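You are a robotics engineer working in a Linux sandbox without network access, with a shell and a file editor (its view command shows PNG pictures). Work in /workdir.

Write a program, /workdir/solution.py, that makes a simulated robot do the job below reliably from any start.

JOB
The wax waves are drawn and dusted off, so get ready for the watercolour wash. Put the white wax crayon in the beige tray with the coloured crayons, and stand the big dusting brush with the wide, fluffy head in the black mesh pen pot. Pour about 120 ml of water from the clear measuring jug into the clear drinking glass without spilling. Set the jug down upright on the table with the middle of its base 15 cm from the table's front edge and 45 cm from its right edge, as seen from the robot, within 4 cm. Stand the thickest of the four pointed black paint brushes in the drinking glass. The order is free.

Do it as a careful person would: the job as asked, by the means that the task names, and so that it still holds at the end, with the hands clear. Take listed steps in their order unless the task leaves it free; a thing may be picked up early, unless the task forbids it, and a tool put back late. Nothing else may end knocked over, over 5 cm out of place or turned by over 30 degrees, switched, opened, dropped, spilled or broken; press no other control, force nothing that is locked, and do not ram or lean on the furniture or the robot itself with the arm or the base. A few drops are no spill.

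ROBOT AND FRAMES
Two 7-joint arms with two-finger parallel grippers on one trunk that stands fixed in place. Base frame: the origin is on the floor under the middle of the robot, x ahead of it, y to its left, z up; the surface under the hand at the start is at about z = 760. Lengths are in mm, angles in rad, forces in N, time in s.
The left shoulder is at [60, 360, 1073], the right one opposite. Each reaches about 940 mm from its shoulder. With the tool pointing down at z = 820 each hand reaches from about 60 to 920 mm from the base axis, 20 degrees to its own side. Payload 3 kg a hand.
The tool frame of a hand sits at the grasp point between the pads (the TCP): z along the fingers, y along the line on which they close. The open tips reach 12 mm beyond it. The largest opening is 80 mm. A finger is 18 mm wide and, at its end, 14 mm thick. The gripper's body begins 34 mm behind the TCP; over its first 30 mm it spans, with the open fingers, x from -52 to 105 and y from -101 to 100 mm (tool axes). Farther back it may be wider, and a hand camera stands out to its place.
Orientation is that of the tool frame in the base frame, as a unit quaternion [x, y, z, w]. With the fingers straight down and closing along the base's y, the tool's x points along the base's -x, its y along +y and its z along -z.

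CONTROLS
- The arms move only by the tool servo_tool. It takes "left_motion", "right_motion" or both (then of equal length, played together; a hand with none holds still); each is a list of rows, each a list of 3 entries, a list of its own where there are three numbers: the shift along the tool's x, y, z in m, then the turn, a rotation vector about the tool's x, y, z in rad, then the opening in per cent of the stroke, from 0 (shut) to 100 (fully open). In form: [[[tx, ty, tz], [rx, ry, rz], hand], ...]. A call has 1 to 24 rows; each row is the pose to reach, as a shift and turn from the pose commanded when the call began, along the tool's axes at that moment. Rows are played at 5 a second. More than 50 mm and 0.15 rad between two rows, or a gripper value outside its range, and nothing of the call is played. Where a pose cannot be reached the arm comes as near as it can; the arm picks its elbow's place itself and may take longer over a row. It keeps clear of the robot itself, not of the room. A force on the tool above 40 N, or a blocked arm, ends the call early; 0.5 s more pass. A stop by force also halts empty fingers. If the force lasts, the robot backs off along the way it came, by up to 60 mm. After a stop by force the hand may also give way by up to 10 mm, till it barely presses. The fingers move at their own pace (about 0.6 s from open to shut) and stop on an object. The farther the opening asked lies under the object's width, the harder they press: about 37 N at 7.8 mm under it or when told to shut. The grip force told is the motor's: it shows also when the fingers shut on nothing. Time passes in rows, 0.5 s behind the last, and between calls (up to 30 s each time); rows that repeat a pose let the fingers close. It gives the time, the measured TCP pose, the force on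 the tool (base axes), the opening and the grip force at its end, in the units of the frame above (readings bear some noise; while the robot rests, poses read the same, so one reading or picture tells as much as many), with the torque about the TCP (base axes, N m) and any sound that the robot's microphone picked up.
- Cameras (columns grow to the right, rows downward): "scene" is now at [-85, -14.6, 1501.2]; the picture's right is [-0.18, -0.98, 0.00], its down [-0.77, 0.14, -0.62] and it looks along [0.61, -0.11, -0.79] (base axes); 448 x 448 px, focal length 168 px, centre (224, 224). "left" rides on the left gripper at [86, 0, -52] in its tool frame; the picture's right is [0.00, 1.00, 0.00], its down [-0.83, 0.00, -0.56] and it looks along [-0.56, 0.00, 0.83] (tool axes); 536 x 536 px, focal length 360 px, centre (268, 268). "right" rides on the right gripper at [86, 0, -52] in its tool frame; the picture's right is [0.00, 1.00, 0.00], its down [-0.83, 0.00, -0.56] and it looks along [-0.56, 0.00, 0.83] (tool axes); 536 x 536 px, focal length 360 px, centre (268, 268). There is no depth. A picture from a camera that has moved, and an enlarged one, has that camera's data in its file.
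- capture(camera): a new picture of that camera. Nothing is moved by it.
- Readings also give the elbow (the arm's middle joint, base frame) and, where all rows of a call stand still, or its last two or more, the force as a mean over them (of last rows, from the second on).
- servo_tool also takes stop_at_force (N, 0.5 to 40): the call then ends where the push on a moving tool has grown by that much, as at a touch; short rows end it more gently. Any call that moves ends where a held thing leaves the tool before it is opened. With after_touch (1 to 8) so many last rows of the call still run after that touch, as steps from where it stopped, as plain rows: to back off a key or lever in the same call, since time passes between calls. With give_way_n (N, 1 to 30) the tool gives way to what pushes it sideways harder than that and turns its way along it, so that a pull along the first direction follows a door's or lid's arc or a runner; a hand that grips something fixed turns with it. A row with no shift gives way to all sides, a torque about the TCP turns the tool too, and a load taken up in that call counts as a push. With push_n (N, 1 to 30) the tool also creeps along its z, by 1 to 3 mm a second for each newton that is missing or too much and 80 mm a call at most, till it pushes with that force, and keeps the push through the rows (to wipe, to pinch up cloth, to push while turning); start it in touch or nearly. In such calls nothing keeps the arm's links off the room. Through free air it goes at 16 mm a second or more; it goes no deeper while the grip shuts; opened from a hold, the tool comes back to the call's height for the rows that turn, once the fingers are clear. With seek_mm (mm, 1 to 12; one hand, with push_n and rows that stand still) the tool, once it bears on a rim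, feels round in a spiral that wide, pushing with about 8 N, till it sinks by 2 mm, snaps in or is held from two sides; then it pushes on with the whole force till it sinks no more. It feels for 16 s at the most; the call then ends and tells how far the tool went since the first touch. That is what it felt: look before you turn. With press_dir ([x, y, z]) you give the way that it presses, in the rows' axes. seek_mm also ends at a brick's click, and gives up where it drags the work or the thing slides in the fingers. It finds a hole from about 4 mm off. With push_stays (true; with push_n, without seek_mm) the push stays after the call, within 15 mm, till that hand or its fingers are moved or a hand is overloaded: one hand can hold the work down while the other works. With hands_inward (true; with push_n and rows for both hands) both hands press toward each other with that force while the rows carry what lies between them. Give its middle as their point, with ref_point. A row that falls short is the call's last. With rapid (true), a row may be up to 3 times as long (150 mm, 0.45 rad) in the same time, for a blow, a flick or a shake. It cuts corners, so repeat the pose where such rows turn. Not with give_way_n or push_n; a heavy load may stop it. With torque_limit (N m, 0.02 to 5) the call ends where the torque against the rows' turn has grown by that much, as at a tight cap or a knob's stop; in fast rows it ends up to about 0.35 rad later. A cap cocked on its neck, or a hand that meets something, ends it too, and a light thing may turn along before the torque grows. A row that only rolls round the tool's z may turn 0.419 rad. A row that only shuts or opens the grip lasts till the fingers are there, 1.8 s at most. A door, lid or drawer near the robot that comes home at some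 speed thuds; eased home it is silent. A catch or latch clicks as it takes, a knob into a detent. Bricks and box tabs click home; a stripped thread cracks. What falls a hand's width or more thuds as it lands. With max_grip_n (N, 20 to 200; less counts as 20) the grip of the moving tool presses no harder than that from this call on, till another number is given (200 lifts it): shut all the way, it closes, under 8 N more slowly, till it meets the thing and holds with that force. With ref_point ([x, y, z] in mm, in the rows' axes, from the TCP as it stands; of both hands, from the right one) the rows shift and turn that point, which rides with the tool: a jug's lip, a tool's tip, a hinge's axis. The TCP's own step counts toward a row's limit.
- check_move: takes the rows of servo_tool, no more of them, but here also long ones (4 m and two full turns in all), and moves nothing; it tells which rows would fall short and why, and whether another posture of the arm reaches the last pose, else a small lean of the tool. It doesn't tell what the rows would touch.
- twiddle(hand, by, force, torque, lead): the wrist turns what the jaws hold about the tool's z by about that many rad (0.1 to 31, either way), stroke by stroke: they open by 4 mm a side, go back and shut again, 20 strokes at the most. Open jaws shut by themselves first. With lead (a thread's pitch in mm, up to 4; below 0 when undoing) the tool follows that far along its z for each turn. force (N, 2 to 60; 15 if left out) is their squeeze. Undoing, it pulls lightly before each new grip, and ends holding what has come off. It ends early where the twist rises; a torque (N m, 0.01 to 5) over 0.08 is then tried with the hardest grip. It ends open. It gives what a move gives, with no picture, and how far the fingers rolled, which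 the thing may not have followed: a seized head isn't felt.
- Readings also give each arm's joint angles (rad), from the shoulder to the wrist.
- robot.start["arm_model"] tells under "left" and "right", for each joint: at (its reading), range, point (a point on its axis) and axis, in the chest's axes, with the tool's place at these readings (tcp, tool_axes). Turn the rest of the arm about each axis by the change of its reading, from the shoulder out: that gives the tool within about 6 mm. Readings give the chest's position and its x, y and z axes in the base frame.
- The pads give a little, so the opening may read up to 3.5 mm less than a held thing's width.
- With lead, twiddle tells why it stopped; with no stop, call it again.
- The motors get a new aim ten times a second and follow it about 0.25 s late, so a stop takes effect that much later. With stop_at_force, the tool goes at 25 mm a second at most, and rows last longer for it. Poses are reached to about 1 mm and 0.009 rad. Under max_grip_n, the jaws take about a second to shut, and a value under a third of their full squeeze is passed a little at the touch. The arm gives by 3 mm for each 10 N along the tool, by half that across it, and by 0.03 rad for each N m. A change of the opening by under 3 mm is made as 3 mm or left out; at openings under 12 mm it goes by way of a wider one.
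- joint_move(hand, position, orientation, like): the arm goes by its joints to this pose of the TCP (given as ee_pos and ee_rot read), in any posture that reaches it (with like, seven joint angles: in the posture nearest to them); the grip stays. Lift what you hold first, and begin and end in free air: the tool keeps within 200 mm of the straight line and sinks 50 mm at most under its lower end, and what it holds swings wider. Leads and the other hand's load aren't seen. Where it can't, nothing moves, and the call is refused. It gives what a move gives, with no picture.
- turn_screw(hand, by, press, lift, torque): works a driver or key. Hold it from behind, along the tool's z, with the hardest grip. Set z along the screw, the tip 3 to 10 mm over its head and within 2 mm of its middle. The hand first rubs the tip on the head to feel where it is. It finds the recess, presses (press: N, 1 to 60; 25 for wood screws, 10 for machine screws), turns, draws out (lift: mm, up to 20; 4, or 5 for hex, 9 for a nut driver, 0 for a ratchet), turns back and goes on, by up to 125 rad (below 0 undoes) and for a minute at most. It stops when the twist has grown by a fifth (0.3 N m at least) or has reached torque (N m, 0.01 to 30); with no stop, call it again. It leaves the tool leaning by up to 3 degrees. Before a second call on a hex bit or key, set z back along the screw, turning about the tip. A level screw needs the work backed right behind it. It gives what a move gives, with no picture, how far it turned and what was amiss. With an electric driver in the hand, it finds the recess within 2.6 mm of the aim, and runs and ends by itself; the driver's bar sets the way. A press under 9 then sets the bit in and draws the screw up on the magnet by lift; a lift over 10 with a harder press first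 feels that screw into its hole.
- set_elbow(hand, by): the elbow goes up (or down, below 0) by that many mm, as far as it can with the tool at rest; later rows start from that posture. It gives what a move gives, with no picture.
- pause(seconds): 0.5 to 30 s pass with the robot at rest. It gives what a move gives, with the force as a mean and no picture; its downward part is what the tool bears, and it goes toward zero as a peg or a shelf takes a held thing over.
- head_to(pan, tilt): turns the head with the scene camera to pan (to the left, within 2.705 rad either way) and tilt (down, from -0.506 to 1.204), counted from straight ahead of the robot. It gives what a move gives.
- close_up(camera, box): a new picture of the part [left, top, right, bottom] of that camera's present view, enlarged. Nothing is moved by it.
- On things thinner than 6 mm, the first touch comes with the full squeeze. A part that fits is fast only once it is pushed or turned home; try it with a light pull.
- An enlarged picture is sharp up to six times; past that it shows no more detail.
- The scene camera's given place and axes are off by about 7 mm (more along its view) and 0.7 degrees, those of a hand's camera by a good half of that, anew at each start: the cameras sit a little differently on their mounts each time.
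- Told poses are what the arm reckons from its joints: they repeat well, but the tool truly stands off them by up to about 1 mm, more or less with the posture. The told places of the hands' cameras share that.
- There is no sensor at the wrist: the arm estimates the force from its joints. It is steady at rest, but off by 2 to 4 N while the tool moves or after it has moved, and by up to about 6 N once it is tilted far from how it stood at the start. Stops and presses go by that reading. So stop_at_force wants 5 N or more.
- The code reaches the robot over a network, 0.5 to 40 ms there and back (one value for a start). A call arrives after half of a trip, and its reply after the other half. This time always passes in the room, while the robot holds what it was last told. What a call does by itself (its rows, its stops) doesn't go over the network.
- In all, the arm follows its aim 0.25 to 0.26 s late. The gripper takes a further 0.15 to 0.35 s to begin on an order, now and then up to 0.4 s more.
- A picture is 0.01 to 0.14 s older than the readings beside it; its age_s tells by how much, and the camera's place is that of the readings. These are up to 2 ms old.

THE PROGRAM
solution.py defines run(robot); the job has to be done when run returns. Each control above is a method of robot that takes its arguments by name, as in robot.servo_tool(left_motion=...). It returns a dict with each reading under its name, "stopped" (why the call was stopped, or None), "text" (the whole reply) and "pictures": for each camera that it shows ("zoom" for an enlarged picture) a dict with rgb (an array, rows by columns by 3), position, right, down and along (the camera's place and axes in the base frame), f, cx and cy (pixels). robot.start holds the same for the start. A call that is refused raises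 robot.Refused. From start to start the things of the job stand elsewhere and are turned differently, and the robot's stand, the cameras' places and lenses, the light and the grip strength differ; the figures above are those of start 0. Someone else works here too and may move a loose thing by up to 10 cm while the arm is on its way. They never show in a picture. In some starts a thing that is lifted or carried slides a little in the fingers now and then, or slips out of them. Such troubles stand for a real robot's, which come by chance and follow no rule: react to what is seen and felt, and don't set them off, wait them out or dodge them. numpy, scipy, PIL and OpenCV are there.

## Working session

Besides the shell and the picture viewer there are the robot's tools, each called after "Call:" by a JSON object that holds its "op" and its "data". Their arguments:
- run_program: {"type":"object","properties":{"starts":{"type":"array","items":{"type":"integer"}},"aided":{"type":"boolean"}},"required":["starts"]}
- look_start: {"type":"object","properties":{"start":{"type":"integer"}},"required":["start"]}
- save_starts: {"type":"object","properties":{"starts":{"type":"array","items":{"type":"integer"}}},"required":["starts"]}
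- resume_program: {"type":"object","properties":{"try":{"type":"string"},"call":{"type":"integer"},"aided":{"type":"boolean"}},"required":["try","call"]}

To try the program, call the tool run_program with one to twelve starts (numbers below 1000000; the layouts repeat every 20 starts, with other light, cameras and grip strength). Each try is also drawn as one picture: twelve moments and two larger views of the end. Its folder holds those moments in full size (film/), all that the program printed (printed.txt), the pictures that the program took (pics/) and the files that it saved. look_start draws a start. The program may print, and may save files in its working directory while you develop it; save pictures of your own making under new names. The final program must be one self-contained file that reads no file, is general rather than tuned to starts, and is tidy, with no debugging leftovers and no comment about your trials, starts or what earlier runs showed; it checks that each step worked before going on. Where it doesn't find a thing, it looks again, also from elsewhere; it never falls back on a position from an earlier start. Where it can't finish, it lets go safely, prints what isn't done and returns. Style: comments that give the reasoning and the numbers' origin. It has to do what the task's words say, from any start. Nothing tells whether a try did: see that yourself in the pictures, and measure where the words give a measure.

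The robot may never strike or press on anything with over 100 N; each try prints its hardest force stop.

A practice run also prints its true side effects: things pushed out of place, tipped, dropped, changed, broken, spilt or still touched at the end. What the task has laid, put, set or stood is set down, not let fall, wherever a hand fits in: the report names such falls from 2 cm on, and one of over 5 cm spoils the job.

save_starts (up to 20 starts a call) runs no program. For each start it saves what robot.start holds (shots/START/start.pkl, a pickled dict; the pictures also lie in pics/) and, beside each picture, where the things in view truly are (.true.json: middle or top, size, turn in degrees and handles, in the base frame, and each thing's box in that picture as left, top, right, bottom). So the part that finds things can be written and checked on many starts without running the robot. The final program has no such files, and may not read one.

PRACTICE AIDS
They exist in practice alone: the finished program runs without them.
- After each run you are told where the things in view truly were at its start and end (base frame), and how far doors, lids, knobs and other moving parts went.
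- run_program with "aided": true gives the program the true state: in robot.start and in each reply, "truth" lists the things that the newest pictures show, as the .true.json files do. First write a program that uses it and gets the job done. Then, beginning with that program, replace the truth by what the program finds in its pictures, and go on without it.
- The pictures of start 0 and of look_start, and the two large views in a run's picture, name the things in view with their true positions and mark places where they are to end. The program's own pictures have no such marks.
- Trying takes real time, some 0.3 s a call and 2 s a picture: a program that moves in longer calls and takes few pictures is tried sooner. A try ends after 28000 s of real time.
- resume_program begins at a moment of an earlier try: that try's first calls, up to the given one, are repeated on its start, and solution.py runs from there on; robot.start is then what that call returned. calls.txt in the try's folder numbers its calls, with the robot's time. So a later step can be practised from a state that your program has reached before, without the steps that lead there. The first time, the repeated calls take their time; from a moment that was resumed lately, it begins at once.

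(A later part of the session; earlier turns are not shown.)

```bash
cd /workdir; cat src/a_geometry.py src/b_vision.py src/c_things.py
```

```text
"""Get a craft table ready for a watercolour wash with a two-armed robot.

The white crayon goes into its tray, the dusting brush into the pen pot, 120 ml of
water from the jug into the glass, the jug to its place, the thick brush into the glass.

Every thing is found by fitting a small model of its outline and colours to the
pictures. It is looked at again just before the hand gets there, and once more
afterwards. While one hand holds something, the camera of the other watches it.

Units are mm, rad and N. A pose is a 4 x 4 matrix, in the base frame unless said
otherwise. The sizes of the things were measured in enlarged pictures.
"""
import copy
import functools
import itertools
from dataclasses import dataclass, field, replace

import cv2
import numpy as np
from scipy.optimize import least_squares
from scipy.spatial import cKDTree
from scipy.spatial.transform import Rotation

TABLE = 760.0  # height of the table top
DEG = np.pi / 180
X, Y, Z = np.eye(3)


# ------------------------------------------------------------------ geometry

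def unit(v):
    return v / np.maximum(np.linalg.norm(v, axis=-1, keepdims=True), 1e-9)


def heading(angle):
    """The level unit vector(s) at this azimuth."""
    return np.stack([np.cos(angle), np.sin(angle), np.zeros_like(angle, float)], -1)


def azimuth(v):
    return float(np.arctan2(v[1], v[0]))


def nearest_turn(angle, to=0.0):
    """The same direction as angle, within half a turn of another one."""
    return to + (angle - to + np.pi) % (2 * np.pi) - np.pi


def frame(at=(0, 0, 0), axes=None):
    pose = np.eye(4)
    pose[:3, 3] = at
    if axes is not None:
        pose[:3, :3] = axes
    return pose


def turn(rotation_vector):
    return frame(axes=cv2.Rodrigues(np.asarray(rotation_vector, float))[0])


def rotation_of(pose):
    return Rotation.from_matrix(pose[:3, :3]).as_rotvec()


def inverse(pose):
    return frame(-pose[:3, :3].T @ pose[:3, 3], pose[:3, :3].T)


def place(pose):
    return pose[..., :3, 3]


def raised(pose, height):
    return frame(Z * height) @ pose


def carried(pose, points):
    """Points of a thing's own frame, for one pose or a stack of poses."""
    return points @ np.swapaxes(pose[..., :3, :3], -1, -2) + pose[..., None, :3, 3]


def apart(a, b):
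    """Distance and angle between two poses."""
    return np.linalg.norm(place(a) - place(b)), np.linalg.norm(rotation_of(inverse(a) @ b))


def ramp(value, low, high):
    return np.clip((value - low) / (high - low), 0, 1)


def balls_along(a, b, radius, spacing=None):
    """A rod from a to b as rows of x, y, z and radius."""
    a, b = np.asarray(a, float), np.asarray(b, float)
    count = int(np.ceil(np.linalg.norm(b - a) / (spacing or radius))) + 1
    return np.column_stack([np.linspace(a, b, count), np.full(count, float(radius))])


def balls_at(pose, balls):
    centres = carried(pose, balls[:, :3])
    return np.concatenate([centres, np.broadcast_to(balls[:, 3:], (*centres.shape[:-1], 1))], -1)


def gap(balls, obstacles):
    """The least free distance between a set of balls, or each of a stack of sets, and the obstacles."""
    distance, index = cKDTree(obstacles[:, :3]).query(balls[..., :3], k=3)
    return ((distance - obstacles[index, 3]).min(-1) - balls[..., 3]).min(-1)


def lowest(balls):
    """The height of their underside over the table."""
    return (balls[..., 2] - balls[..., 3]).min(-1) - TABLE


# ------------------------------------------------------------------ the hand's shape

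SIDE = {"left": 1, "right": -1}
CAMERA = frame([86, 0, -52]) @ turn(-34.16 * DEG * Y) @ turn(90 * DEG * Z)  # in the tool frame
DOWN = turn(np.pi * X)  # the fingers straight down, the tool's x along x
WRIST = 207  # from the TCP back to the level of the wrist's joints


def finger_balls(opening):
    """The fingers are 18 x 14 mm at the tip and twice as thick at the root."""
    return np.array([[x, side * (opening / 2 + out), z, r]
                     for side in (-1, 1) for x in (-3, 3)
                     for z, out, r in ((4, 6, 7.5), (-4, 6.5, 7.5), (-16, 14, 10), (-27, 19, 12))])


# The gripper's flat body, the wrist, and the camera on its stalk.
PALM_BALLS = np.vstack([*(balls_along([0, -81, z], [0, 81, z], 23) for z in (-54, -72, -90)),
                        balls_along([0, 0, -140], [0, 0, -WRIST - 30], 52, 30),
                        balls_along([30, 0, -100], [80, 0, -80], 20), [[97, 0, -66, 27]]])


def hand_balls(opening):
    return np.vstack([finger_balls(opening), PALM_BALLS])


def swing_and_yaw(pose):
    """Split a tool pose's turn into a yaw with the fingers straight down, and a swing from there."""
    axis = np.cross(-Z, pose[:3, 2])
    swing = unit(axis) * np.arctan2(np.linalg.norm(axis), -pose[2, 2])
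    return swing, azimuth((turn(-swing) @ pose)[:3, 0])


def looking_at(target, distance, bearing, elevation):
    """The tool pose that puts the hand's camera at this bearing and elevation from a point."""
    outward = heading(bearing) * np.cos(elevation) + Z * np.sin(elevation)
    right = heading(bearing - np.pi / 2)
    return frame(target + outward * distance,
                 np.column_stack([right, np.cross(right, outward), -outward])) @ inverse(CAMERA)


# ------------------------------------------------------------------ pictures

# The grey levels over which each colourless feature sets in. The table top stays under
# about 110, steel is mostly over 120 and paper over 160.
GREYS = {"white": (70, 125), "black": (160, 90), "bare": (135, 110), "grey": (-1, 0)}


def blurred(image, sigma):
    return cv2.GaussianBlur(image, (0, 0), sigma)


class View:
    """A picture, the camera that took it, and the maps that models are scored on."""

    def __init__(self, picture, mount, robot_balls):
        self.rgb = np.asarray(picture["rgb"], np.float32)
        self.told = frame(picture["position"],
                          np.column_stack([picture[k] for k in ("right", "down", "along")]))
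        self.mount = mount  # how the camera sits off its told place; shared by its views
        self.f = picture["f"]
        self.centre = np.array([picture["cx"], picture["cy"]]) - 0.5
        self.robot_balls = robot_balls
        self.clear_to = self.robot_depths()

    def robot_depths(self):
        """For each pixel, the depth at which the robot is in the way."""
        depths = np.full(self.rgb.shape[:2], 3000, np.float32)
        for pixel, depth, radius in sorted(zip(*self.project(self.robot_balls[:, :3]), self.robot_balls[:, 3]),
                                           key=lambda ball: -ball[1]):
            if depth > 1.5 * radius:
                cv2.circle(depths, tuple(map(int, pixel)), int(1.2 * self.f * radius / depth), depth, -1)
        return depths

    def camera(self):
        return self.told @ frame(self.mount[:3]) @ turn(self.mount[3:])

    def project(self, points):
        camera = self.camera()
        local = (points - place(camera)) @ camera[:3, :3]
        return self.centre + self.f * local[..., :2] / np.maximum(local[..., 2:], 1e-3), local[..., 2]

    def sees(self, pixels, depths):
        return ((depths > 0) & (sample(self.clear_to, pixels) > depths)).astype(np.float32)

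    def on_table(self, pixels):
        camera = self.camera()
        rays = np.column_stack([(pixels - self.centre) / self.f, np.ones(len(pixels))]) @ camera[:3, :3].T
        return place(camera) + rays * (TABLE - camera[2, 3]) / rays[:, 2:]

    def scale(self, point):
        """Pixels to the mm at this point."""
        return self.f / np.linalg.norm(point - place(self.told))

    def map(self, kind, sigma=0.0):
        """A feature map, smoothed by about sigma pixels."""
        return self.smoothed(kind, max(0, int(round(2 * np.log2(max(sigma, 0.5) / 0.5)))))

    @functools.lru_cache(maxsize=72)
    def smoothed(self, kind, level):
        return blurred(self.map(kind), 0.5 * 2 ** (level / 2)) if level else self.feature(kind).astype(np.float32)

    def feature(self, kind):
        if kind == "edge":
            return edge_field(self.map("tone"))
        if kind.startswith("not "):
            return 1 - self.map(kind[4:])
        if kind == "busy":
            return np.minimum(1, np.linalg.norm(self.map("edge"), axis=-1))
        if kind == "relief":  # lighter or darker than the surroundings, whatever the exposure
            logs = 2 * np.log(self.map("tone") + 20)
            return logs - blurred(logs, 25)
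        if kind == "tone":  # the root evens out grain and contrast between dark and light parts
            return 16 * np.sqrt(self.rgb.mean(-1))
        r, g, b = cv2.split(blurred(self.rgb, 0.6))
        grey = (r + g + b) / 3
        if kind in GREYS:
            return ramp(grey, *GREYS[kind]) * ramp(np.ptp([r, g, b], axis=0) / (grey + 15), 0.38, 0.26)
        excess = {"warm": r - b, "green": g - np.maximum(r, b), "blue": b - np.maximum(r, g)}[kind]
        return ramp(excess / (grey + 15), 0.2, 0.5)  # a camera's colour cast stays under 0.2


def edge_field(tone):
    """Edge direction as (cos 2a, sin 2a), with a length that saturates at 1.

    Saturation lets the faint outline of glass count as much as black on white, and
    the doubled angle makes both flanks of a thin line add up.
    """
    smooth = blurred(tone, 0.7)
    gx, gy = (cv2.Scharr(smooth, cv2.CV_32F, dx, 1 - dx) / 32 for dx in (1, 0))
    energy = gx * gx + gy * gy
    floor = 1.0 + 12 * np.percentile(energy[::3, ::3], 35)  # well above the grain
    return np.dstack([gx * gx - gy * gy, 2 * gx * gy]) / (0.5 * energy + 0.5 * blurred(energy, 2) + floor)[..., None]


def sample(image, pixels):
    """The image at a 2-D array of pixel positions; 0 outside."""
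    return cv2.remap(image, np.clip(pixels, -9, 9999).astype(np.float32), None, cv2.INTER_LINEAR)


def table_grid(low, high, step, height=0.0):
    xs, ys = (np.arange(a, b, step) for a, b in zip(low, high))
    return np.dstack([*np.meshgrid(xs, ys, indexing="ij"), np.full((len(xs), len(ys)), TABLE + height)])


# ------------------------------------------------------------------ models and their fit

@dataclass
class Part:
    """Points of a thing that show one feature: an edge, a colour or a contrast."""
    kind: str
    points: np.ndarray
    tangents: np.ndarray = None  # of an edge
    spin: int = None             # of a round body: its axis, about which the points turn to the camera
    weight: float = 1.0
    cover: float = 1.0           # the mean over the points that makes a perfect match
    signs: np.ndarray = 1.0      # of a contrast: +1 at the lighter points, -1 at the darker ones


def ring(radius, height, weight=1.0, count=48):
    angles = np.arange(count) * 2 * np.pi / count
    radii = radius(angles) if callable(radius) else np.full(count, radius)
    points = heading(angles) * radii[:, None] + Z * height
    return Part("edge", points, unit(np.roll(points, 1, 0) - np.roll(points, -1, 0)), weight=weight)


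def lines(ends, spacing=5.0, weight=1.0):
    runs = [balls_along(a, b, spacing)[:, :3] for a, b in ends]
    return Part("edge", np.vstack(runs), np.vstack([np.tile(unit(r[-1] - r[0]), (len(r), 1)) for r in runs]),
                weight=weight)


def flanks(profile, start, end, axis=X, weight=0.5):
    """The two outlines of a round body; the profile lists places on the axis with their radii."""
    along = np.linspace(start, end, 12)
    radii = np.interp(along, *np.transpose(profile))
    return [Part("edge", np.outer(along, axis) + np.outer(radii, side * Y), np.tile(axis, (12, 1)),
                 int(axis.argmax()), weight) for side in (1, -1)]


def patch(kind, xs, ys=(0,), height=0.0, weight=1.0):
    return Part(kind, np.array([[x, y, height] for x in xs for y in ys], float), weight=weight)


def contrast(light, dark, ys, height):
    """So many places along a stick are at least a third lighter than as many others."""
    return replace(patch("relief", (*light, *dark), ys, height), cover=0.15, signs=np.repeat([1, -1], len(dark) * len(ys)))


def response(view, kind, points, tangents, sigma):
    """How well the view shows the feature at each point, and whether it sees the point."""
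    pixels, depths = view.project(points)
    seen = view.sees(pixels, depths)
    if not seen.any():
        return seen, seen
    value = sample(view.map(kind, sigma), pixels)
    if kind == "edge":
        u, v = np.moveaxis(unit(view.project(points + tangents)[0] - pixels), -1, 0)
        value = value[..., 0] * (v * v - u * u) - value[..., 1] * 2 * u * v
    return value * seen, seen


def mean_of_seen(part, total, count):
    """What is out of sight scores between a match and a miss."""
    doubt = 0.3 * np.maximum(1 - count, 0)
    return (total + doubt * part.cover * (0.2 if part.kind == "edge" else 0.4)) / (count + doubt)


def joint_score(parts, means):
    """A geometric mean, so that one strong part cannot stand in for a missing one."""
    logs = [part.weight * np.log(np.clip(mean / part.cover, 0, 1) + (0.08 if part.kind == "edge" else 0.03))
            for part, mean in zip(parts, means)]
    return np.exp(sum(logs) / sum(part.weight for part in parts))


def facing(poses, axis, view):
    """The poses, spun about their x (0) or z (2) till y lies across the view; and how far it is side-on."""
    spun, along = poses.copy(), poses[:, :3, axis]
    aside = np.cross(unit(place(view.told) - place(poses)), along)
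    spun[:, :3, 1] = unit(aside)
    spun[:, :3, 2 - axis] = np.cross(along, unit(aside))
    return spun, ramp(np.linalg.norm(aside, axis=-1), 0.2, 0.3)


def part_score(part, views, poses, blur):
    total = count = 0
    for view in views:
        spun, side_on = (poses, 1.0) if part.spin is None else facing(poses, part.spin, view)
        points = carried(spun, part.points)
        tangents = None if part.tangents is None else part.tangents @ np.swapaxes(spun[:, :3, :3], 1, 2)
        value, seen = response(view, part.kind, points, tangents, blur * view.scale(points[0, 0]))
        if part.kind == "relief":  # half a contrast tells nothing
            side_on = side_on * seen.min(1)
        total, count = total + (value * part.signs).mean(1) * side_on, count + seen.mean(1) * side_on
    return mean_of_seen(part, total, count)


def score(parts, views, poses, blur=0.6):
    return np.concatenate([joint_score(parts, [part_score(part, views, batch, blur) for part in parts])
                           for batch in np.array_split(poses, 1 + len(poses) // 500)])


def in_sight(parts, view, pose):
    """The parts of which the view sees at least half, without those that tell what lies beside the thing."""
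    return [part for part in parts if not part.kind.startswith("not ")
            and view.sees(*view.project(carried(pose, part.points)[None])).mean() >= 0.5]


def fit(parts, views, pose, shifts, turns, pivot=None, blurs=(2.0, 1.2, 0.6)):
    """The best pose near a guess, and its score, by the cross-entropy method.

    shifts and turns tell how far the guess may be off along and about the pivot's axes.
    """
    pivot = frame(place(pose)) if pivot is None else pivot
    spread = np.array([*shifts, *turns], float)
    free = np.flatnonzero(spread)
    count = 12 * len(free) ** 2

    def poses_for(steps):
        full = np.zeros((len(steps), 6))
        full[:, free] = steps * spread[free]
        moves = np.tile(np.eye(4), (len(steps), 1, 1))
        moves[:, :3, :3], moves[:, :3, 3] = Rotation.from_rotvec(full[:, 3:]).as_matrix(), full[:, :3]
        return pivot @ moves @ inverse(pivot) @ pose

    rng = np.random.default_rng(0)
    mean, covariance = np.zeros(len(free)), np.eye(len(free))
    for blur in np.repeat(blurs, max(3, len(free) - 1)):
        steps = rng.multivariate_normal(mean, covariance, count)
        merit = np.log(score(parts, views, poses_for(steps), blur)) - 0.01 * (steps ** 2).sum(1)
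        best = steps[np.argsort(-merit)[:count // 6]]
        covariance = 0.2 * covariance + 0.8 * (best - mean).T @ (best - mean) / len(best)
        mean = best.mean(0)
    found = poses_for(mean[None])
    return found[0], float(score(parts, views, found)[0])


def sweep(thing, views, low, high, others, count):
    """Likely poses of a thing that rests on the table, from trying every place and turn."""
    step, pad = 3.0, 42  # the pad, in cells, is half the length of the longest thing
    low, high = np.asarray(low, float), np.asarray(high, float)
    layers = {}

    def layer(part, height, tangent=None):
        """The mean of the views on a level plane."""
        key = part.kind, 4 * round(height / 4), tangent
        if key not in layers:
            grid = table_grid(low - pad * step, high + pad * step, step, key[1])
            middle = grid[len(grid) // 2].mean(0)
            pairs = [response(view, part.kind, grid, None if tangent is None else heading(tangent),
                              (1 if tangent is None else 2) * view.scale(middle)) for view in views]
            layers[key] = mean_of_seen(part, *np.sum(pairs, 0, np.float32))
        return layers[key]

    def shifted(image, point):
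        i, j = np.round(point[:2] / step).astype(int) + pad
        return image[i:i + image.shape[0] - 2 * pad, j:j + image.shape[1] - 2 * pad]

    def part_map(part, pose):
        points = carried(pose, part.points) - Z * TABLE
        if part.kind != "edge":
            shares = np.full(len(points), part.signs / len(points), np.float32)
            return sum(share * shifted(layer(part, p[2]), p) for p, share in zip(points, shares))
        tangents = part.tangents @ pose[:3, :3].T
        angles = 2 * np.arctan2(tangents[:, 1], tangents[:, 0]).astype(np.float32)
        return sum(np.cos(a) * shifted(layer(part, p[2], 0.0), p) + np.sin(a) * shifted(layer(part, p[2], 45 * DEG), p)
                   for p, a in zip(points, angles)) / len(points)

    parts = [part for part in thing.parts if part.spin != 2]  # upright flanks lie in no level plane
    yaws = np.arange(thing.yaw_steps) * 2 * np.pi / thing.yaw_steps
    best = which = 0
    for index, yaw in enumerate(yaws):
        scores = joint_score(parts, [part_map(part, thing.resting(0, 0, yaw)) for part in parts])
        best, which = np.maximum(best, scores), np.where(scores > best, index, which)
    poses = []
    while len(poses) < count and best.max() > 0:
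        i, j = np.unravel_index(best.argmax(), best.shape)
        cv2.circle(best, (int(j), int(i)), 4, 0, -1)
        pose = thing.resting(low[0] + i * step, low[1] + j * step, yaws[which[i, j]])
        if not any(thing.coincides(pose, other) for other in others):
            poses.append(pose)
    return poses


def settle(thing, views, pose):
    """Refine the place and turn of a thing that rests on the table."""
    return fit(thing.parts, views, pose, (3, 3, 0), (0, 0, 0 if thing.yaw_steps == 1 else np.pi / thing.yaw_steps))


def search(thing, views, low, high, others):
    """The best match for a thing in a part of the table that no other thing explains, and its score."""
    matches = [settle(thing, views, pose) for pose in sweep(thing, views, low, high, others, 8)]
    return max(matches, key=lambda match: match[1], default=(None, 0.0))


# ------------------------------------------------------------------ the things

@dataclass(eq=False)
class Thing:
    """A vessel has its origin under its base; a stick at its middle, with x toward its head."""
    name: str
    parts: list
    balls: np.ndarray        # its bulk, to keep clear of
    yaw_steps: int           # turns to try in a search; 1 for a round thing
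    least_score: float       # a match under this is something else
    rest: np.ndarray = field(default_factory=frame)  # how it lies on the table
    profile: tuple = ()      # places along its axis, with the radius there (inside, of a cup)
    pose: np.ndarray = None  # where it was last seen

    def resting(self, x, y, yaw):
        return frame([x, y, TABLE]) @ turn(yaw * Z) @ self.rest

    def height(self):
        """Of its top over the table, as it stands now."""
        return (balls_at(self.pose, self.balls) @ [0, 0, 1, 1]).max() - TABLE

    def distance(self, point):
        """Of its middle from a point, as seen from above."""
        return np.linalg.norm((place(self.pose) - point)[:2])

    def shift(self, pose_a, pose_b):
        """How far any part of it moves from one pose to the other."""
        return np.linalg.norm(carried(pose_a, self.balls[:, :3]) - carried(pose_b, self.balls[:, :3]), axis=1).max()

    def radius(self, along):
        return np.interp(along, *np.transpose(self.profile))

    def coincides(self, pose, other):
        """Whether most of this thing, at that pose, would lie in the other's place."""
        taken = cv2.convexHull(balls_at(other.pose, other.balls)[:, :2].astype(np.float32))
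        points = balls_at(pose, self.balls)[::1 + len(self.balls) // 24, :2]
        return np.mean([cv2.pointPolygonTest(taken, tuple(map(float, p)), True) > -8 for p in points]) > 0.5


def wall_balls(base_radius, rim_radius, height):
    return np.array([[*(heading(a) * (np.interp(z, [0, height], [base_radius, rim_radius]) - 4) + Z * z), 5]
                     for z in np.linspace(5, height - 4, int(height / 12)) for a in np.arange(0, 360, 12) * DEG])


def stick(name, profile, parts, yaw_steps, least_score, rest):
    along = np.arange(profile[0][0], profile[-1][0], 5.0)
    balls = np.column_stack([np.outer(along, X), np.interp(along, *np.transpose(profile))])
    return Thing(name, [replace(part, spin=0) for part in parts], balls, yaw_steps, least_score, rest, profile)


def across(profile, places, weight=1.0):
    """Short edges across the top of a stick, where its colour changes."""
    radii = np.interp(places, *np.transpose(profile))
    return lines([([s, -0.6 * r, 0.8 * r], [s, 0.6 * r, 0.8 * r]) for s, r in zip(places, radii)], 2.0, weight)


def make_glass():
    parts = [ring(38.7, 91.5, 1.5), ring(33, 12), *flanks([(0, 35.5), (92, 39.5)], 15, 85, Z, 0.3)]
    return Thing("glass", parts, wall_balls(36, 40, 92), 1, 0.45, profile=((12, 33), (92, 37)))


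def make_pot():
    parts = [ring(40.5, 97, 1.5), ring(37.5, 97), ring(39, 3), *flanks([(0, 39.5), (98, 39.5)], 15, 85, Z, 0.3),
             Part("black", ring(39, 97).points, weight=0.5), patch("black", (-20, 0, 20), (-20, 0, 20), 4, 0.5)]
    return Thing("pen pot", parts, wall_balls(40, 41, 98), 1, 0.58, profile=((4, 38), (98, 37.5)))


JUG_LIP = np.array([-72.0, 0, 145])  # the jug's x points to its handle


def make_jug():
    def rim(angles):
        return np.interp(np.abs(angles - np.pi), np.array([0, 6, 20, 32]) * DEG, [71, 69.5, 61.5, 59])

    handle = lines([([63, y, 136], [92, y, 136]) for y in (-11, 11)] + [([100, -8, 122], [100, 8, 122])])
    parts = [ring(rim, 144.5, 3, 72), handle, *flanks([(0, 51), (145, 59.5)], 15, 125, Z, 0.4)]
    balls = np.vstack([wall_balls(51, 60, 145), balls_along([65, 0, 132], [92, 0, 130], 13),
                       balls_along([93, 0, 125], [93, 0, 38], 13), [[-65, 0, 139, 8]]])
    return Thing("jug", parts, balls, 60, 0.45)


def make_tray():
    corners = [[74 * a, 51.5 * b, 18] for a, b in ((1, 1), (1, -1), (-1, -1), (-1, 1))]
    body = (-14, -7, 0, 7, 14)  # the coloured crayons lie side by side in the half toward -x
    parts = [*(lines([ends], 8.0, 0.7) for ends in zip(corners, corners[1:] + corners[:1])),
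             patch("green", (-18,), body, 8, 0.2), patch("blue", (-29.5,), body, 8, 0.2),
             patch("warm", (-41, -52.5, -64), body, 8), patch("not black", (10, 35, 60), (-30, 0, 30), 2, 0.5)]
    balls = np.array([[x, y, 9, 9] for x in np.linspace(-66, 66, 14) for y in np.linspace(-43.5, 43.5, 10)])
    return Thing("tray", parts, balls, 72, 0.68)


def make_crayon():
    """White on white paper: it is known by the two black bands on its wrapper."""
    profile = ((-44, 4.2), (33, 4.2), (44, 1.5))
    top = (-2.4, -0.8, 0.8, 2.4)
    back, front = (-35, -33, -28, -26), (14, 16, 21, 23)
    parts = [contrast((-42, -41, -40, -39), back, top, 3), contrast((-22, -21, -20, -19), back, top, 3),
             contrast((7, 8, 9, 10), front, top, 3), contrast((28, 30, 32, 34), front, top, 3),
             patch("white", (-41, -20, -12, 2, 9, 30, 34), (-2, 2), 3, 2), patch("grey", range(-40, 41, 5), (0,), 3, 2),
             *(patch("not busy", range(-40, 41, 10), (side,), -3) for side in (-16, 16)),
             *flanks(profile, -42, 34), across(profile, [-36, -29, 12.5, 19.5])]
    return stick("white crayon", profile, parts, 60, 0.75, frame(Z * 7))


def make_duster():
    profile = ((-100, 3.2), (-50, 7.3), (-20, 9.6), (0, 10), (24, 8.4), (60, 7), (90, 17), (102, 6))
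    parts = [patch("warm", (67, 74), (-4, 4), 4), patch("warm", (82, 90), (-10, 0, 10)),
             patch("white", (36, 42, 48, 54), (-2, 2), 5), patch("black", range(-90, 20, 10), weight=1.5),
             *flanks(profile, -95, 20), *flanks(profile, 26, 85), across(profile, [24, 60], 0.3)]
    return stick("dusting brush", profile, parts, 90, 0.76, frame(Z * 10) @ turn(-3 * DEG * Y))


def make_paint_brush():
    """Only the thickest of the pointed brushes fills this outline: 12 mm wide, with a 34 mm head."""
    profile = ((-116, 2), (-50, 4.8), (-10, 5.9), (35, 5.5), (78, 4.3), (92, 5.9), (114, 0.5))
    parts = [patch("warm", (83, 93, 104)), patch("warm", (89, 96), (-3.5, 3.5)),
             patch("white", (47, 55, 63, 71), (0,), 4), patch("black", range(-90, 30, 10), weight=1.5),
             patch("not warm", (80, 90, 100), (-11, 11)),
             *flanks(profile, -105, 28), *flanks(profile, 36, 98), across(profile, [35, 78], 0.3)]
    return stick("thick paint brush", profile, parts, 120, 0.78, frame(Z * 6))
```

```bash
cd /workdir; cat src/d_table.py src/e_water.py src/f_arm.py
```

```text
# ------------------------------------------------------------------ the table and the cameras' mounts

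def find_corner(views):
    """The table's front right corner as a pose: x along the right edge, y along the front one."""
    def side(direction, inward, length):
        run = np.outer(np.arange(30, length, 15.0), direction)
        return [lines([(run[0], run[-1])], 10.0),
                Part("bare", np.vstack([run + inward * d for d in (10, 40, 100)])),
                Part("not bare", np.vstack([run - inward * d for d in (10, 20)]))]

    def best_of(parts, places):
        poses = np.array([frame([x, y, TABLE]) for x, y in places])
        return poses[score(parts, views, poses, 4.0).argmax()]

    front, right = side(Y, X, 800), side(X, Y, 400)
    x = place(best_of(front, [(x, -500) for x in range(120, 520, 3)]))[0]
    guess = best_of(right, [(x, y) for y in range(-1100, -400, 3)])
    return fit(front + right, views, guess, (4, 4, 0), (0, 0, 0.5 * DEG), blurs=(4, 2, 1.5))


def table_matches(views, corner):
    """Pairs of pixels at which two views show the same blotch of the table top."""
    step, half, reach = 2.0, 14, 12  # mm a cell; half a patch and the search range, in cells
    grid = table_grid(place(corner)[:2] - 10, [place(corner)[0] + 480, 500], step)
    inside = (grid[..., :2] > place(corner)[:2] + 15).all(-1)
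    flats = []
    for view in views:
        pixels, depths = view.project(grid)
        tone = sample(view.map("tone", view.scale(grid.mean((0, 1)))), pixels)
        smooth = np.abs(blurred(tone, 0.8) - blurred(tone, 2.5)) < 5  # sharp detail is a thing, off the plane
        usable = inside & smooth & (view.sees(pixels, depths) * sample(view.map("bare", 2), pixels) > 0.6)
        usable = cv2.erode(usable.astype(np.float32), np.ones((5, 5)))
        local_mean = blurred(tone * usable, 6) / (blurred(usable, 6) + 1e-3)
        flats.append((blurred((tone - local_mean) * usable, 1), cv2.blur(usable, (2 * half, 2 * half)) > 0.95))
    matches = []
    for (a, (image_a, ok_a)), (b, (image_b, ok_b)) in itertools.combinations(zip(views, flats), 2):
        pairs, wide = [], half + reach
        for i, j in itertools.product(*(range(wide, n - wide, half) for n in inside.shape)):
            if not (ok_a[i, j] and ok_b[i, j]):
                continue
            alike = cv2.matchTemplate(image_b[i - wide:i + wide + 1, j - wide:j + wide + 1],
                                      image_a[i - half:i + half + 1, j - half:j + half + 1], cv2.TM_CCOEFF_NORMED)
            u, v = np.unravel_index(alike.argmax(), alike.shape)
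            if alike[u, v] > 0.7 and 0 < u < 2 * reach and 0 < v < 2 * reach:
                peak = [k + (c[0] - c[2]) / (2 * (c[0] - 2 * c[1] + c[2]) - 1e-9) - reach
                        for k, c in ((u, alike[u - 1:u + 2, v]), (v, alike[u, v - 1:v + 2]))]
                pairs.append((grid[i, j], grid[i, j] + step * np.array([*peak, 0])))
        if pairs:
            here, there = map(np.array, zip(*pairs))
            matches.append((a, a.project(here)[0], b, b.project(there)[0]))
    return matches


# The edges of an open finger that its camera sees, and a point in each finger, in the tool frame.
FINGER_EDGES = np.array([[[9, 52.5, 8.4], [9, 39, 8.4]], [[9, 52.6, 8], [9, 52.6, -6]], [[9, 47.7, 8], [9, 47.7, -6]],
                         [[9, 46.9, -6.3], [-9, 47.3, -5.8]], [[-9, 47.3, -5.8], [-9, 39.3, -5.6]],
                         [[-9, 39.3, -5.6], [-9, 39.3, 0.5]], [[-9, 46.9, -6.5], [-9, 52.4, -16.4]]])
FINGER_POINTS = np.outer([47, -47], Y)


def sight_fingers(views):
    """One of a hand's views, put into its tool frame, and the pixels at which FINGER_POINTS show."""
    views = [copy.copy(view) for view in views]
    for view in views:
        view.told, view.clear_to = CAMERA, np.full_like(view.clear_to, 3000)
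    parts = [lines(FINGER_EDGES * [1, side, 1], 1.0) for side in (1, -1)]
    poses = np.array([frame(CAMERA[:3, :3] @ shift)
                      for shift in itertools.product(range(-11, 12), range(-11, 12), np.arange(-18, 19, 1.5))])
    guess = poses[score(parts, views, poses).argmax()]
    pose, _ = fit(parts, views, guess, (0.7, 0.7, 1), (0, 0, 0.4 * DEG), CAMERA, (0.5, 0.3, 0.15))
    return views[0], views[0].project(carried(pose, FINGER_POINTS))[0]


def calibrate(mounts, views, corner):
    """Correct the hand cameras' mounts till the fingers show where they are and all views agree on the table."""
    spread = np.tile([4, 4, 5] + [0.4 * DEG] * 3, len(mounts))  # as the robot's description gives it
    by_hand = [[view for view in views if view.mount is mount] for mount in mounts]
    fingers = [sight_fingers(own) for own in by_hand if own]

    def misfit(values, matches):
        for mount, value in zip(mounts, np.split(values * spread, len(mounts))):
            mount[:] = value
        gaps = np.vstack([(view.project(FINGER_POINTS)[0] - pixels) / 1.5 for view, pixels in fingers]
                         + [(a.on_table(here) - b.on_table(there))[:, :2] for a, here, b, there in matches])
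        on_table = gaps[2 * len(fingers):]
        on_table /= (1 + (on_table ** 2).sum(1, keepdims=True)) ** 0.35  # false matches count for little
        return np.concatenate([gaps.ravel(), values])

    values = np.zeros(len(spread))
    for with_table in (False, True, True):  # each round brings more matches within reach of the next
        matches = table_matches(views, corner) if with_table else []
        values = least_squares(misfit, values, args=(matches,), max_nfev=25).x
        misfit(values, matches)
        for view in views:
            view.clear_to = view.robot_depths()


# ------------------------------------------------------------------ the water in the glass

def volume_at(glass, level):
    """Millilitres in the glass, a cone's frustum, when the water stands this high over the table."""
    floor = glass.profile[0][0]
    a, b = glass.radius(floor), glass.radius(level)
    return np.pi * (level - floor) * (a * a + a * b + b * b) / 3000


def water_level(glass, before, now):
    """The level at which the glass's far wall stops looking different from an earlier picture.

    Both views are from the same place, a little above the rim. None if nothing differs.
    """
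    levels = np.arange(2, 85, 0.5)
    away = azimuth(place(glass.pose) - place(now.told))
    axis = place(glass.pose) + levels[:, None, None] * Z
    wall = axis + heading(away + np.arange(-56, 57, 2) * DEG) * glass.radius(levels)[:, None, None]
    beside = axis + np.outer([-60, -55, -50, 50, 55, 60], heading(away + np.pi / 2))
    (old, new), (old_beside, new_beside) = (
        [sample(view.map("tone", 0.5 * view.scale(axis[0])), view.project(points)[0]) for view in (before, now)]
        for points in (wall, beside))
    exposure = np.median(new_beside / np.maximum(old_beside, 1))
    limit = 2.5 + 3 * np.median(np.abs(new_beside / exposure - old_beside))  # above the grain
    changed = ramp(np.abs(new / exposure - old), 0.7 * limit, 1.5 * limit)
    band = np.cumsum(changed.mean(1) - 0.5)
    band -= np.minimum.accumulate(band)  # peaks at the top of the longest band of changed rows
    return levels[band.argmax()] if band.max() > 1.5 else None


# ------------------------------------------------------------------ the arms

class Trouble(Exception):
    """A step did not go as planned."""


class Kinematics:
    """An arm's model, to rank many poses at once; check_move then has the last word."""

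    def __init__(self, model, chest, side):
        self.side = side
        self.at, self.limits = np.array(model["at"]), np.array(model["range"])
        self.limits[3, 0], self.limits[5, 0] = 0.5, 0.1  # short of a stretched elbow or wrist
        self.points = carried(chest, np.array(model["point"]))
        self.axes = unit(np.array(model["axis"])) @ chest[:3, :3].T
        self.tool = chest @ frame(model["tcp"], np.transpose(model["tool_axes"]))
        self.pedestal = balls_along(self.points[0] - 330 * Z, self.points[0] + 50 * Z, 90, 50)

    def forward(self, joints):
        """Tool poses, and the point and axis of every joint, for rows of joint angles."""
        pose, points, axes = np.tile(np.eye(4), (len(joints), 1, 1)), [], []
        for point, axis, angles in zip(self.points, self.axes, (joints - self.at).T):
            points.append(pose[:, :3, :3] @ point + place(pose))
            axes.append(pose[:, :3, :3] @ axis)
            link = np.tile(np.eye(4), (len(joints), 1, 1))
            link[:, :3, :3] = Rotation.from_rotvec(np.outer(angles, axis)).as_matrix()
            link[:, :3, 3] = point - link[:, :3, :3] @ point
            pose = pose @ link
        return pose @ self.tool, np.stack(points, 1), np.stack(axes, 1)

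    def bearing(self, pose):
        """Of the wrist from the shoulder."""
        return azimuth(place(pose) - WRIST * pose[:3, 2] - self.points[0])

    def solve(self, poses):
        """Joint angles with the elbow straight up, and how far they stay from their limits."""
        joints = np.array([[-self.side * self.bearing(pose), 0.2, 0, 1.8, 0, 1.2,
                            self.side * (swing_and_yaw(pose)[1] - self.bearing(pose) - np.pi)] for pose in poses])
        lever = 200.0  # mm that weigh as much as a radian
        for _ in range(18):
            tools, points, axes = self.forward(joints)
            twist = Rotation.from_matrix(poses[:, :3, :3] @ np.swapaxes(tools[:, :3, :3], 1, 2)).as_rotvec()
            error = np.hstack([(place(poses) - place(tools)) / lever, twist])
            slopes = np.concatenate([np.cross(axes, place(tools)[:, None] - points) / lever, axes], -1)
            slopes[:, 2] = 0  # the third joint would swing the elbow aside
            step = np.linalg.solve(slopes @ np.swapaxes(slopes, 1, 2) + 0.003 * np.eye(7),
                                   slopes @ error[..., None])[..., 0]
            joints += step / np.maximum(1, np.abs(step).max(1, keepdims=True) / 0.35)
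        joints[:, 6] = nearest_turn(joints[:, 6], self.limits[6].mean())
        leeway = [1, 1, 1, 3, 1, 1, 1]  # a nearly folded elbow still works well
        margin = np.minimum(joints - self.limits[:, 0], (self.limits[:, 1] - joints) * leeway).min(1)
        return joints, np.where(np.abs(error).max(1) < 0.01, margin, -1.0)

    def forearm_balls(self, joints):
        points = self.forward(joints)[1]
        centres = np.linspace(points[:, 3], points[:, 5], 8, axis=1)
        return np.concatenate([centres, np.full((len(joints), 8, 1), 75.0)], -1)

    def upper_balls(self, joints):
        points = self.forward(joints[None])[1][0]
        return np.vstack([self.pedestal, balls_along(points[0], points[3], 80, 50)])


def eased(count):
    """Shares of a way, one a row, with a gentle start and end; no step is over 1 / count."""
    steps = np.concatenate([[0.4], np.ones(int(np.ceil(count))), [0.4]]) if count > 1 else np.ones(1)
    return np.cumsum(steps) / steps.sum()


def straight(start, goal, step, spin=0.1):
    """Rows from one pose to another, at most step mm and spin rad apart."""
    distance, angle = apart(start, goal)
    twist = rotation_of(inverse(start) @ goal)
    return [frame((place(goal) - place(start)) * share) @ start @ turn(twist * share)
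            for share in eased(max(distance / step, angle / spin))]


class Hand:
    """One arm with its gripper and camera."""

    def __init__(self, robot, name, readings):
        self.robot, self.name, self.readings = robot, name, readings
        chest = frame(readings["chest position"], np.transpose(readings["chest axes"]))
        self.arm = Kinematics(robot.start["arm_model"][name], chest, SIDE[name])
        self.other = None
        self.mount = np.zeros(6)
        self.asked_opening = self.opening()
        self.load = None  # the thing that it holds
        self.held = None  # that thing's pose in the tool frame
        self.width = None  # the opening at which the fingers met it

    def pose(self):
        return frame(self.readings[self.name + "_ee_pos"],
                     Rotation.from_quat(self.readings[self.name + "_ee_rot"]).as_matrix())

    def joints(self):
        return np.array(self.readings[self.name + "_joint angles"])

    def opening(self):
        return self.readings[self.name + "_opening"]

    def shape(self):
        """The hand and its load, in the tool frame."""
        balls = hand_balls(self.opening())
        return balls if self.load is None else np.vstack([balls, balls_at(self.held, self.load.balls)])

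    def body(self):
        """The whole arm as it stands."""
        return np.vstack([balls_at(self.pose(), hand_balls(self.opening())),
                          self.arm.forearm_balls(self.joints()[None])[0], self.arm.upper_balls(self.joints())])

    def look(self, point=None, reach=None):
        """A picture; given a point, one enlarged to so many mm around it."""
        if point is None:
            picture = self.robot.capture(camera=self.name)["pictures"][self.name]
        else:
            lens = self.robot.start["pictures"][self.name]
            local = carried(inverse(self.pose() @ CAMERA), point[None])[0]
            half = int(min(lens["cx"], lens["f"] * reach / local[2]))
            u, v = map(int, np.clip(lens["cx"] + lens["f"] * local[:2] / local[2], half, 2 * lens["cx"] - half))
            picture = self.robot.close_up(camera=self.name,
                                          box=[u - half, v - half, u + half, v + half])["pictures"]["zoom"]
        fingers = balls_at(self.pose(), finger_balls(self.opening()))
        return View(picture, self.mount, np.vstack([fingers, self.arm.pedestal, self.other.body()]))

    def rows(self, poses):
        percent, rows, twist = float(np.clip(self.asked_opening / 0.8, 0, 100)), [], np.zeros(3)
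        for step in inverse(self.pose()) @ np.array(poses):
            short = rotation_of(step)  # past half a turn, the way round has to stay that of the last row
            twist = min((short, short - 2 * np.pi * unit(short)), key=lambda way: np.linalg.norm(way - twist))
            rows.append([(place(step) / 1000).tolist(), twist.tolist(), percent])
        return {self.name + "_motion": rows}

    def can_follow(self, poses, then=()):
        """Ask the robot whether the arm can go this way, and on through a few more poses."""
        picks = np.unique(np.linspace(0, len(poses) - 1, 24 - len(then)).round().astype(int))
        reply = self.robot.check_move(**self.rows([poses[k] for k in picks] + list(then)))
        return not any("would fall short" in key for key in reply)

    def follow(self, poses, **options):
        """Play the rows. Returns whether they ran to their end, which only a touch that was asked for prevents."""
        for first in range(0, len(poses), 24):
            rows = poses[first:first + 24]
            self.readings.update(self.robot.servo_tool(**self.rows(rows), **options))
            if self.load is not None and self.opening() < 0.4 * self.width:
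                thing, self.load = self.load, None
                fell_from = self.pose() @ self.held
                thing.pose = thing.resting(*place(fell_from)[:2], azimuth(fell_from[:3, 0]))
                raise Trouble(f"the {thing.name} slipped out of the fingers")
            if self.readings["stopped"]:
                if "stop_at_force" in options:
                    return False
                raise Trouble(f"the {self.name} arm was stopped: {self.readings['stopped']}")
            distance, angle = apart(self.pose(), rows[-1])
            if distance > 8 or angle > 0.06:  # far more than a load bends the arm
                raise Trouble(f"the {self.name} arm fell short")
        return True

    def move(self, goal, step=30.0):
        self.follow(straight(self.pose(), goal, step))

    def feel_toward(self, goal, step=5.0):
        """Go slowly till the goal or a touch, and return how far off the goal still is.

        The force reading wanders, so a stop is taken for a touch only when it comes again at the same place.
        """
        left = np.inf
        while not self.follow(straight(self.pose(), goal, step), stop_at_force=6.0):
            before, left = left, apart(self.pose(), goal)[0]
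            if before - left < 2.0 or left < 1.0:
                return left
        return 0.0

    def set_opening(self, opening):
        if abs(opening - self.asked_opening) > 1:
            self.asked_opening = opening
            self.follow([self.pose()] * 5)  # the fingers need up to a second
```

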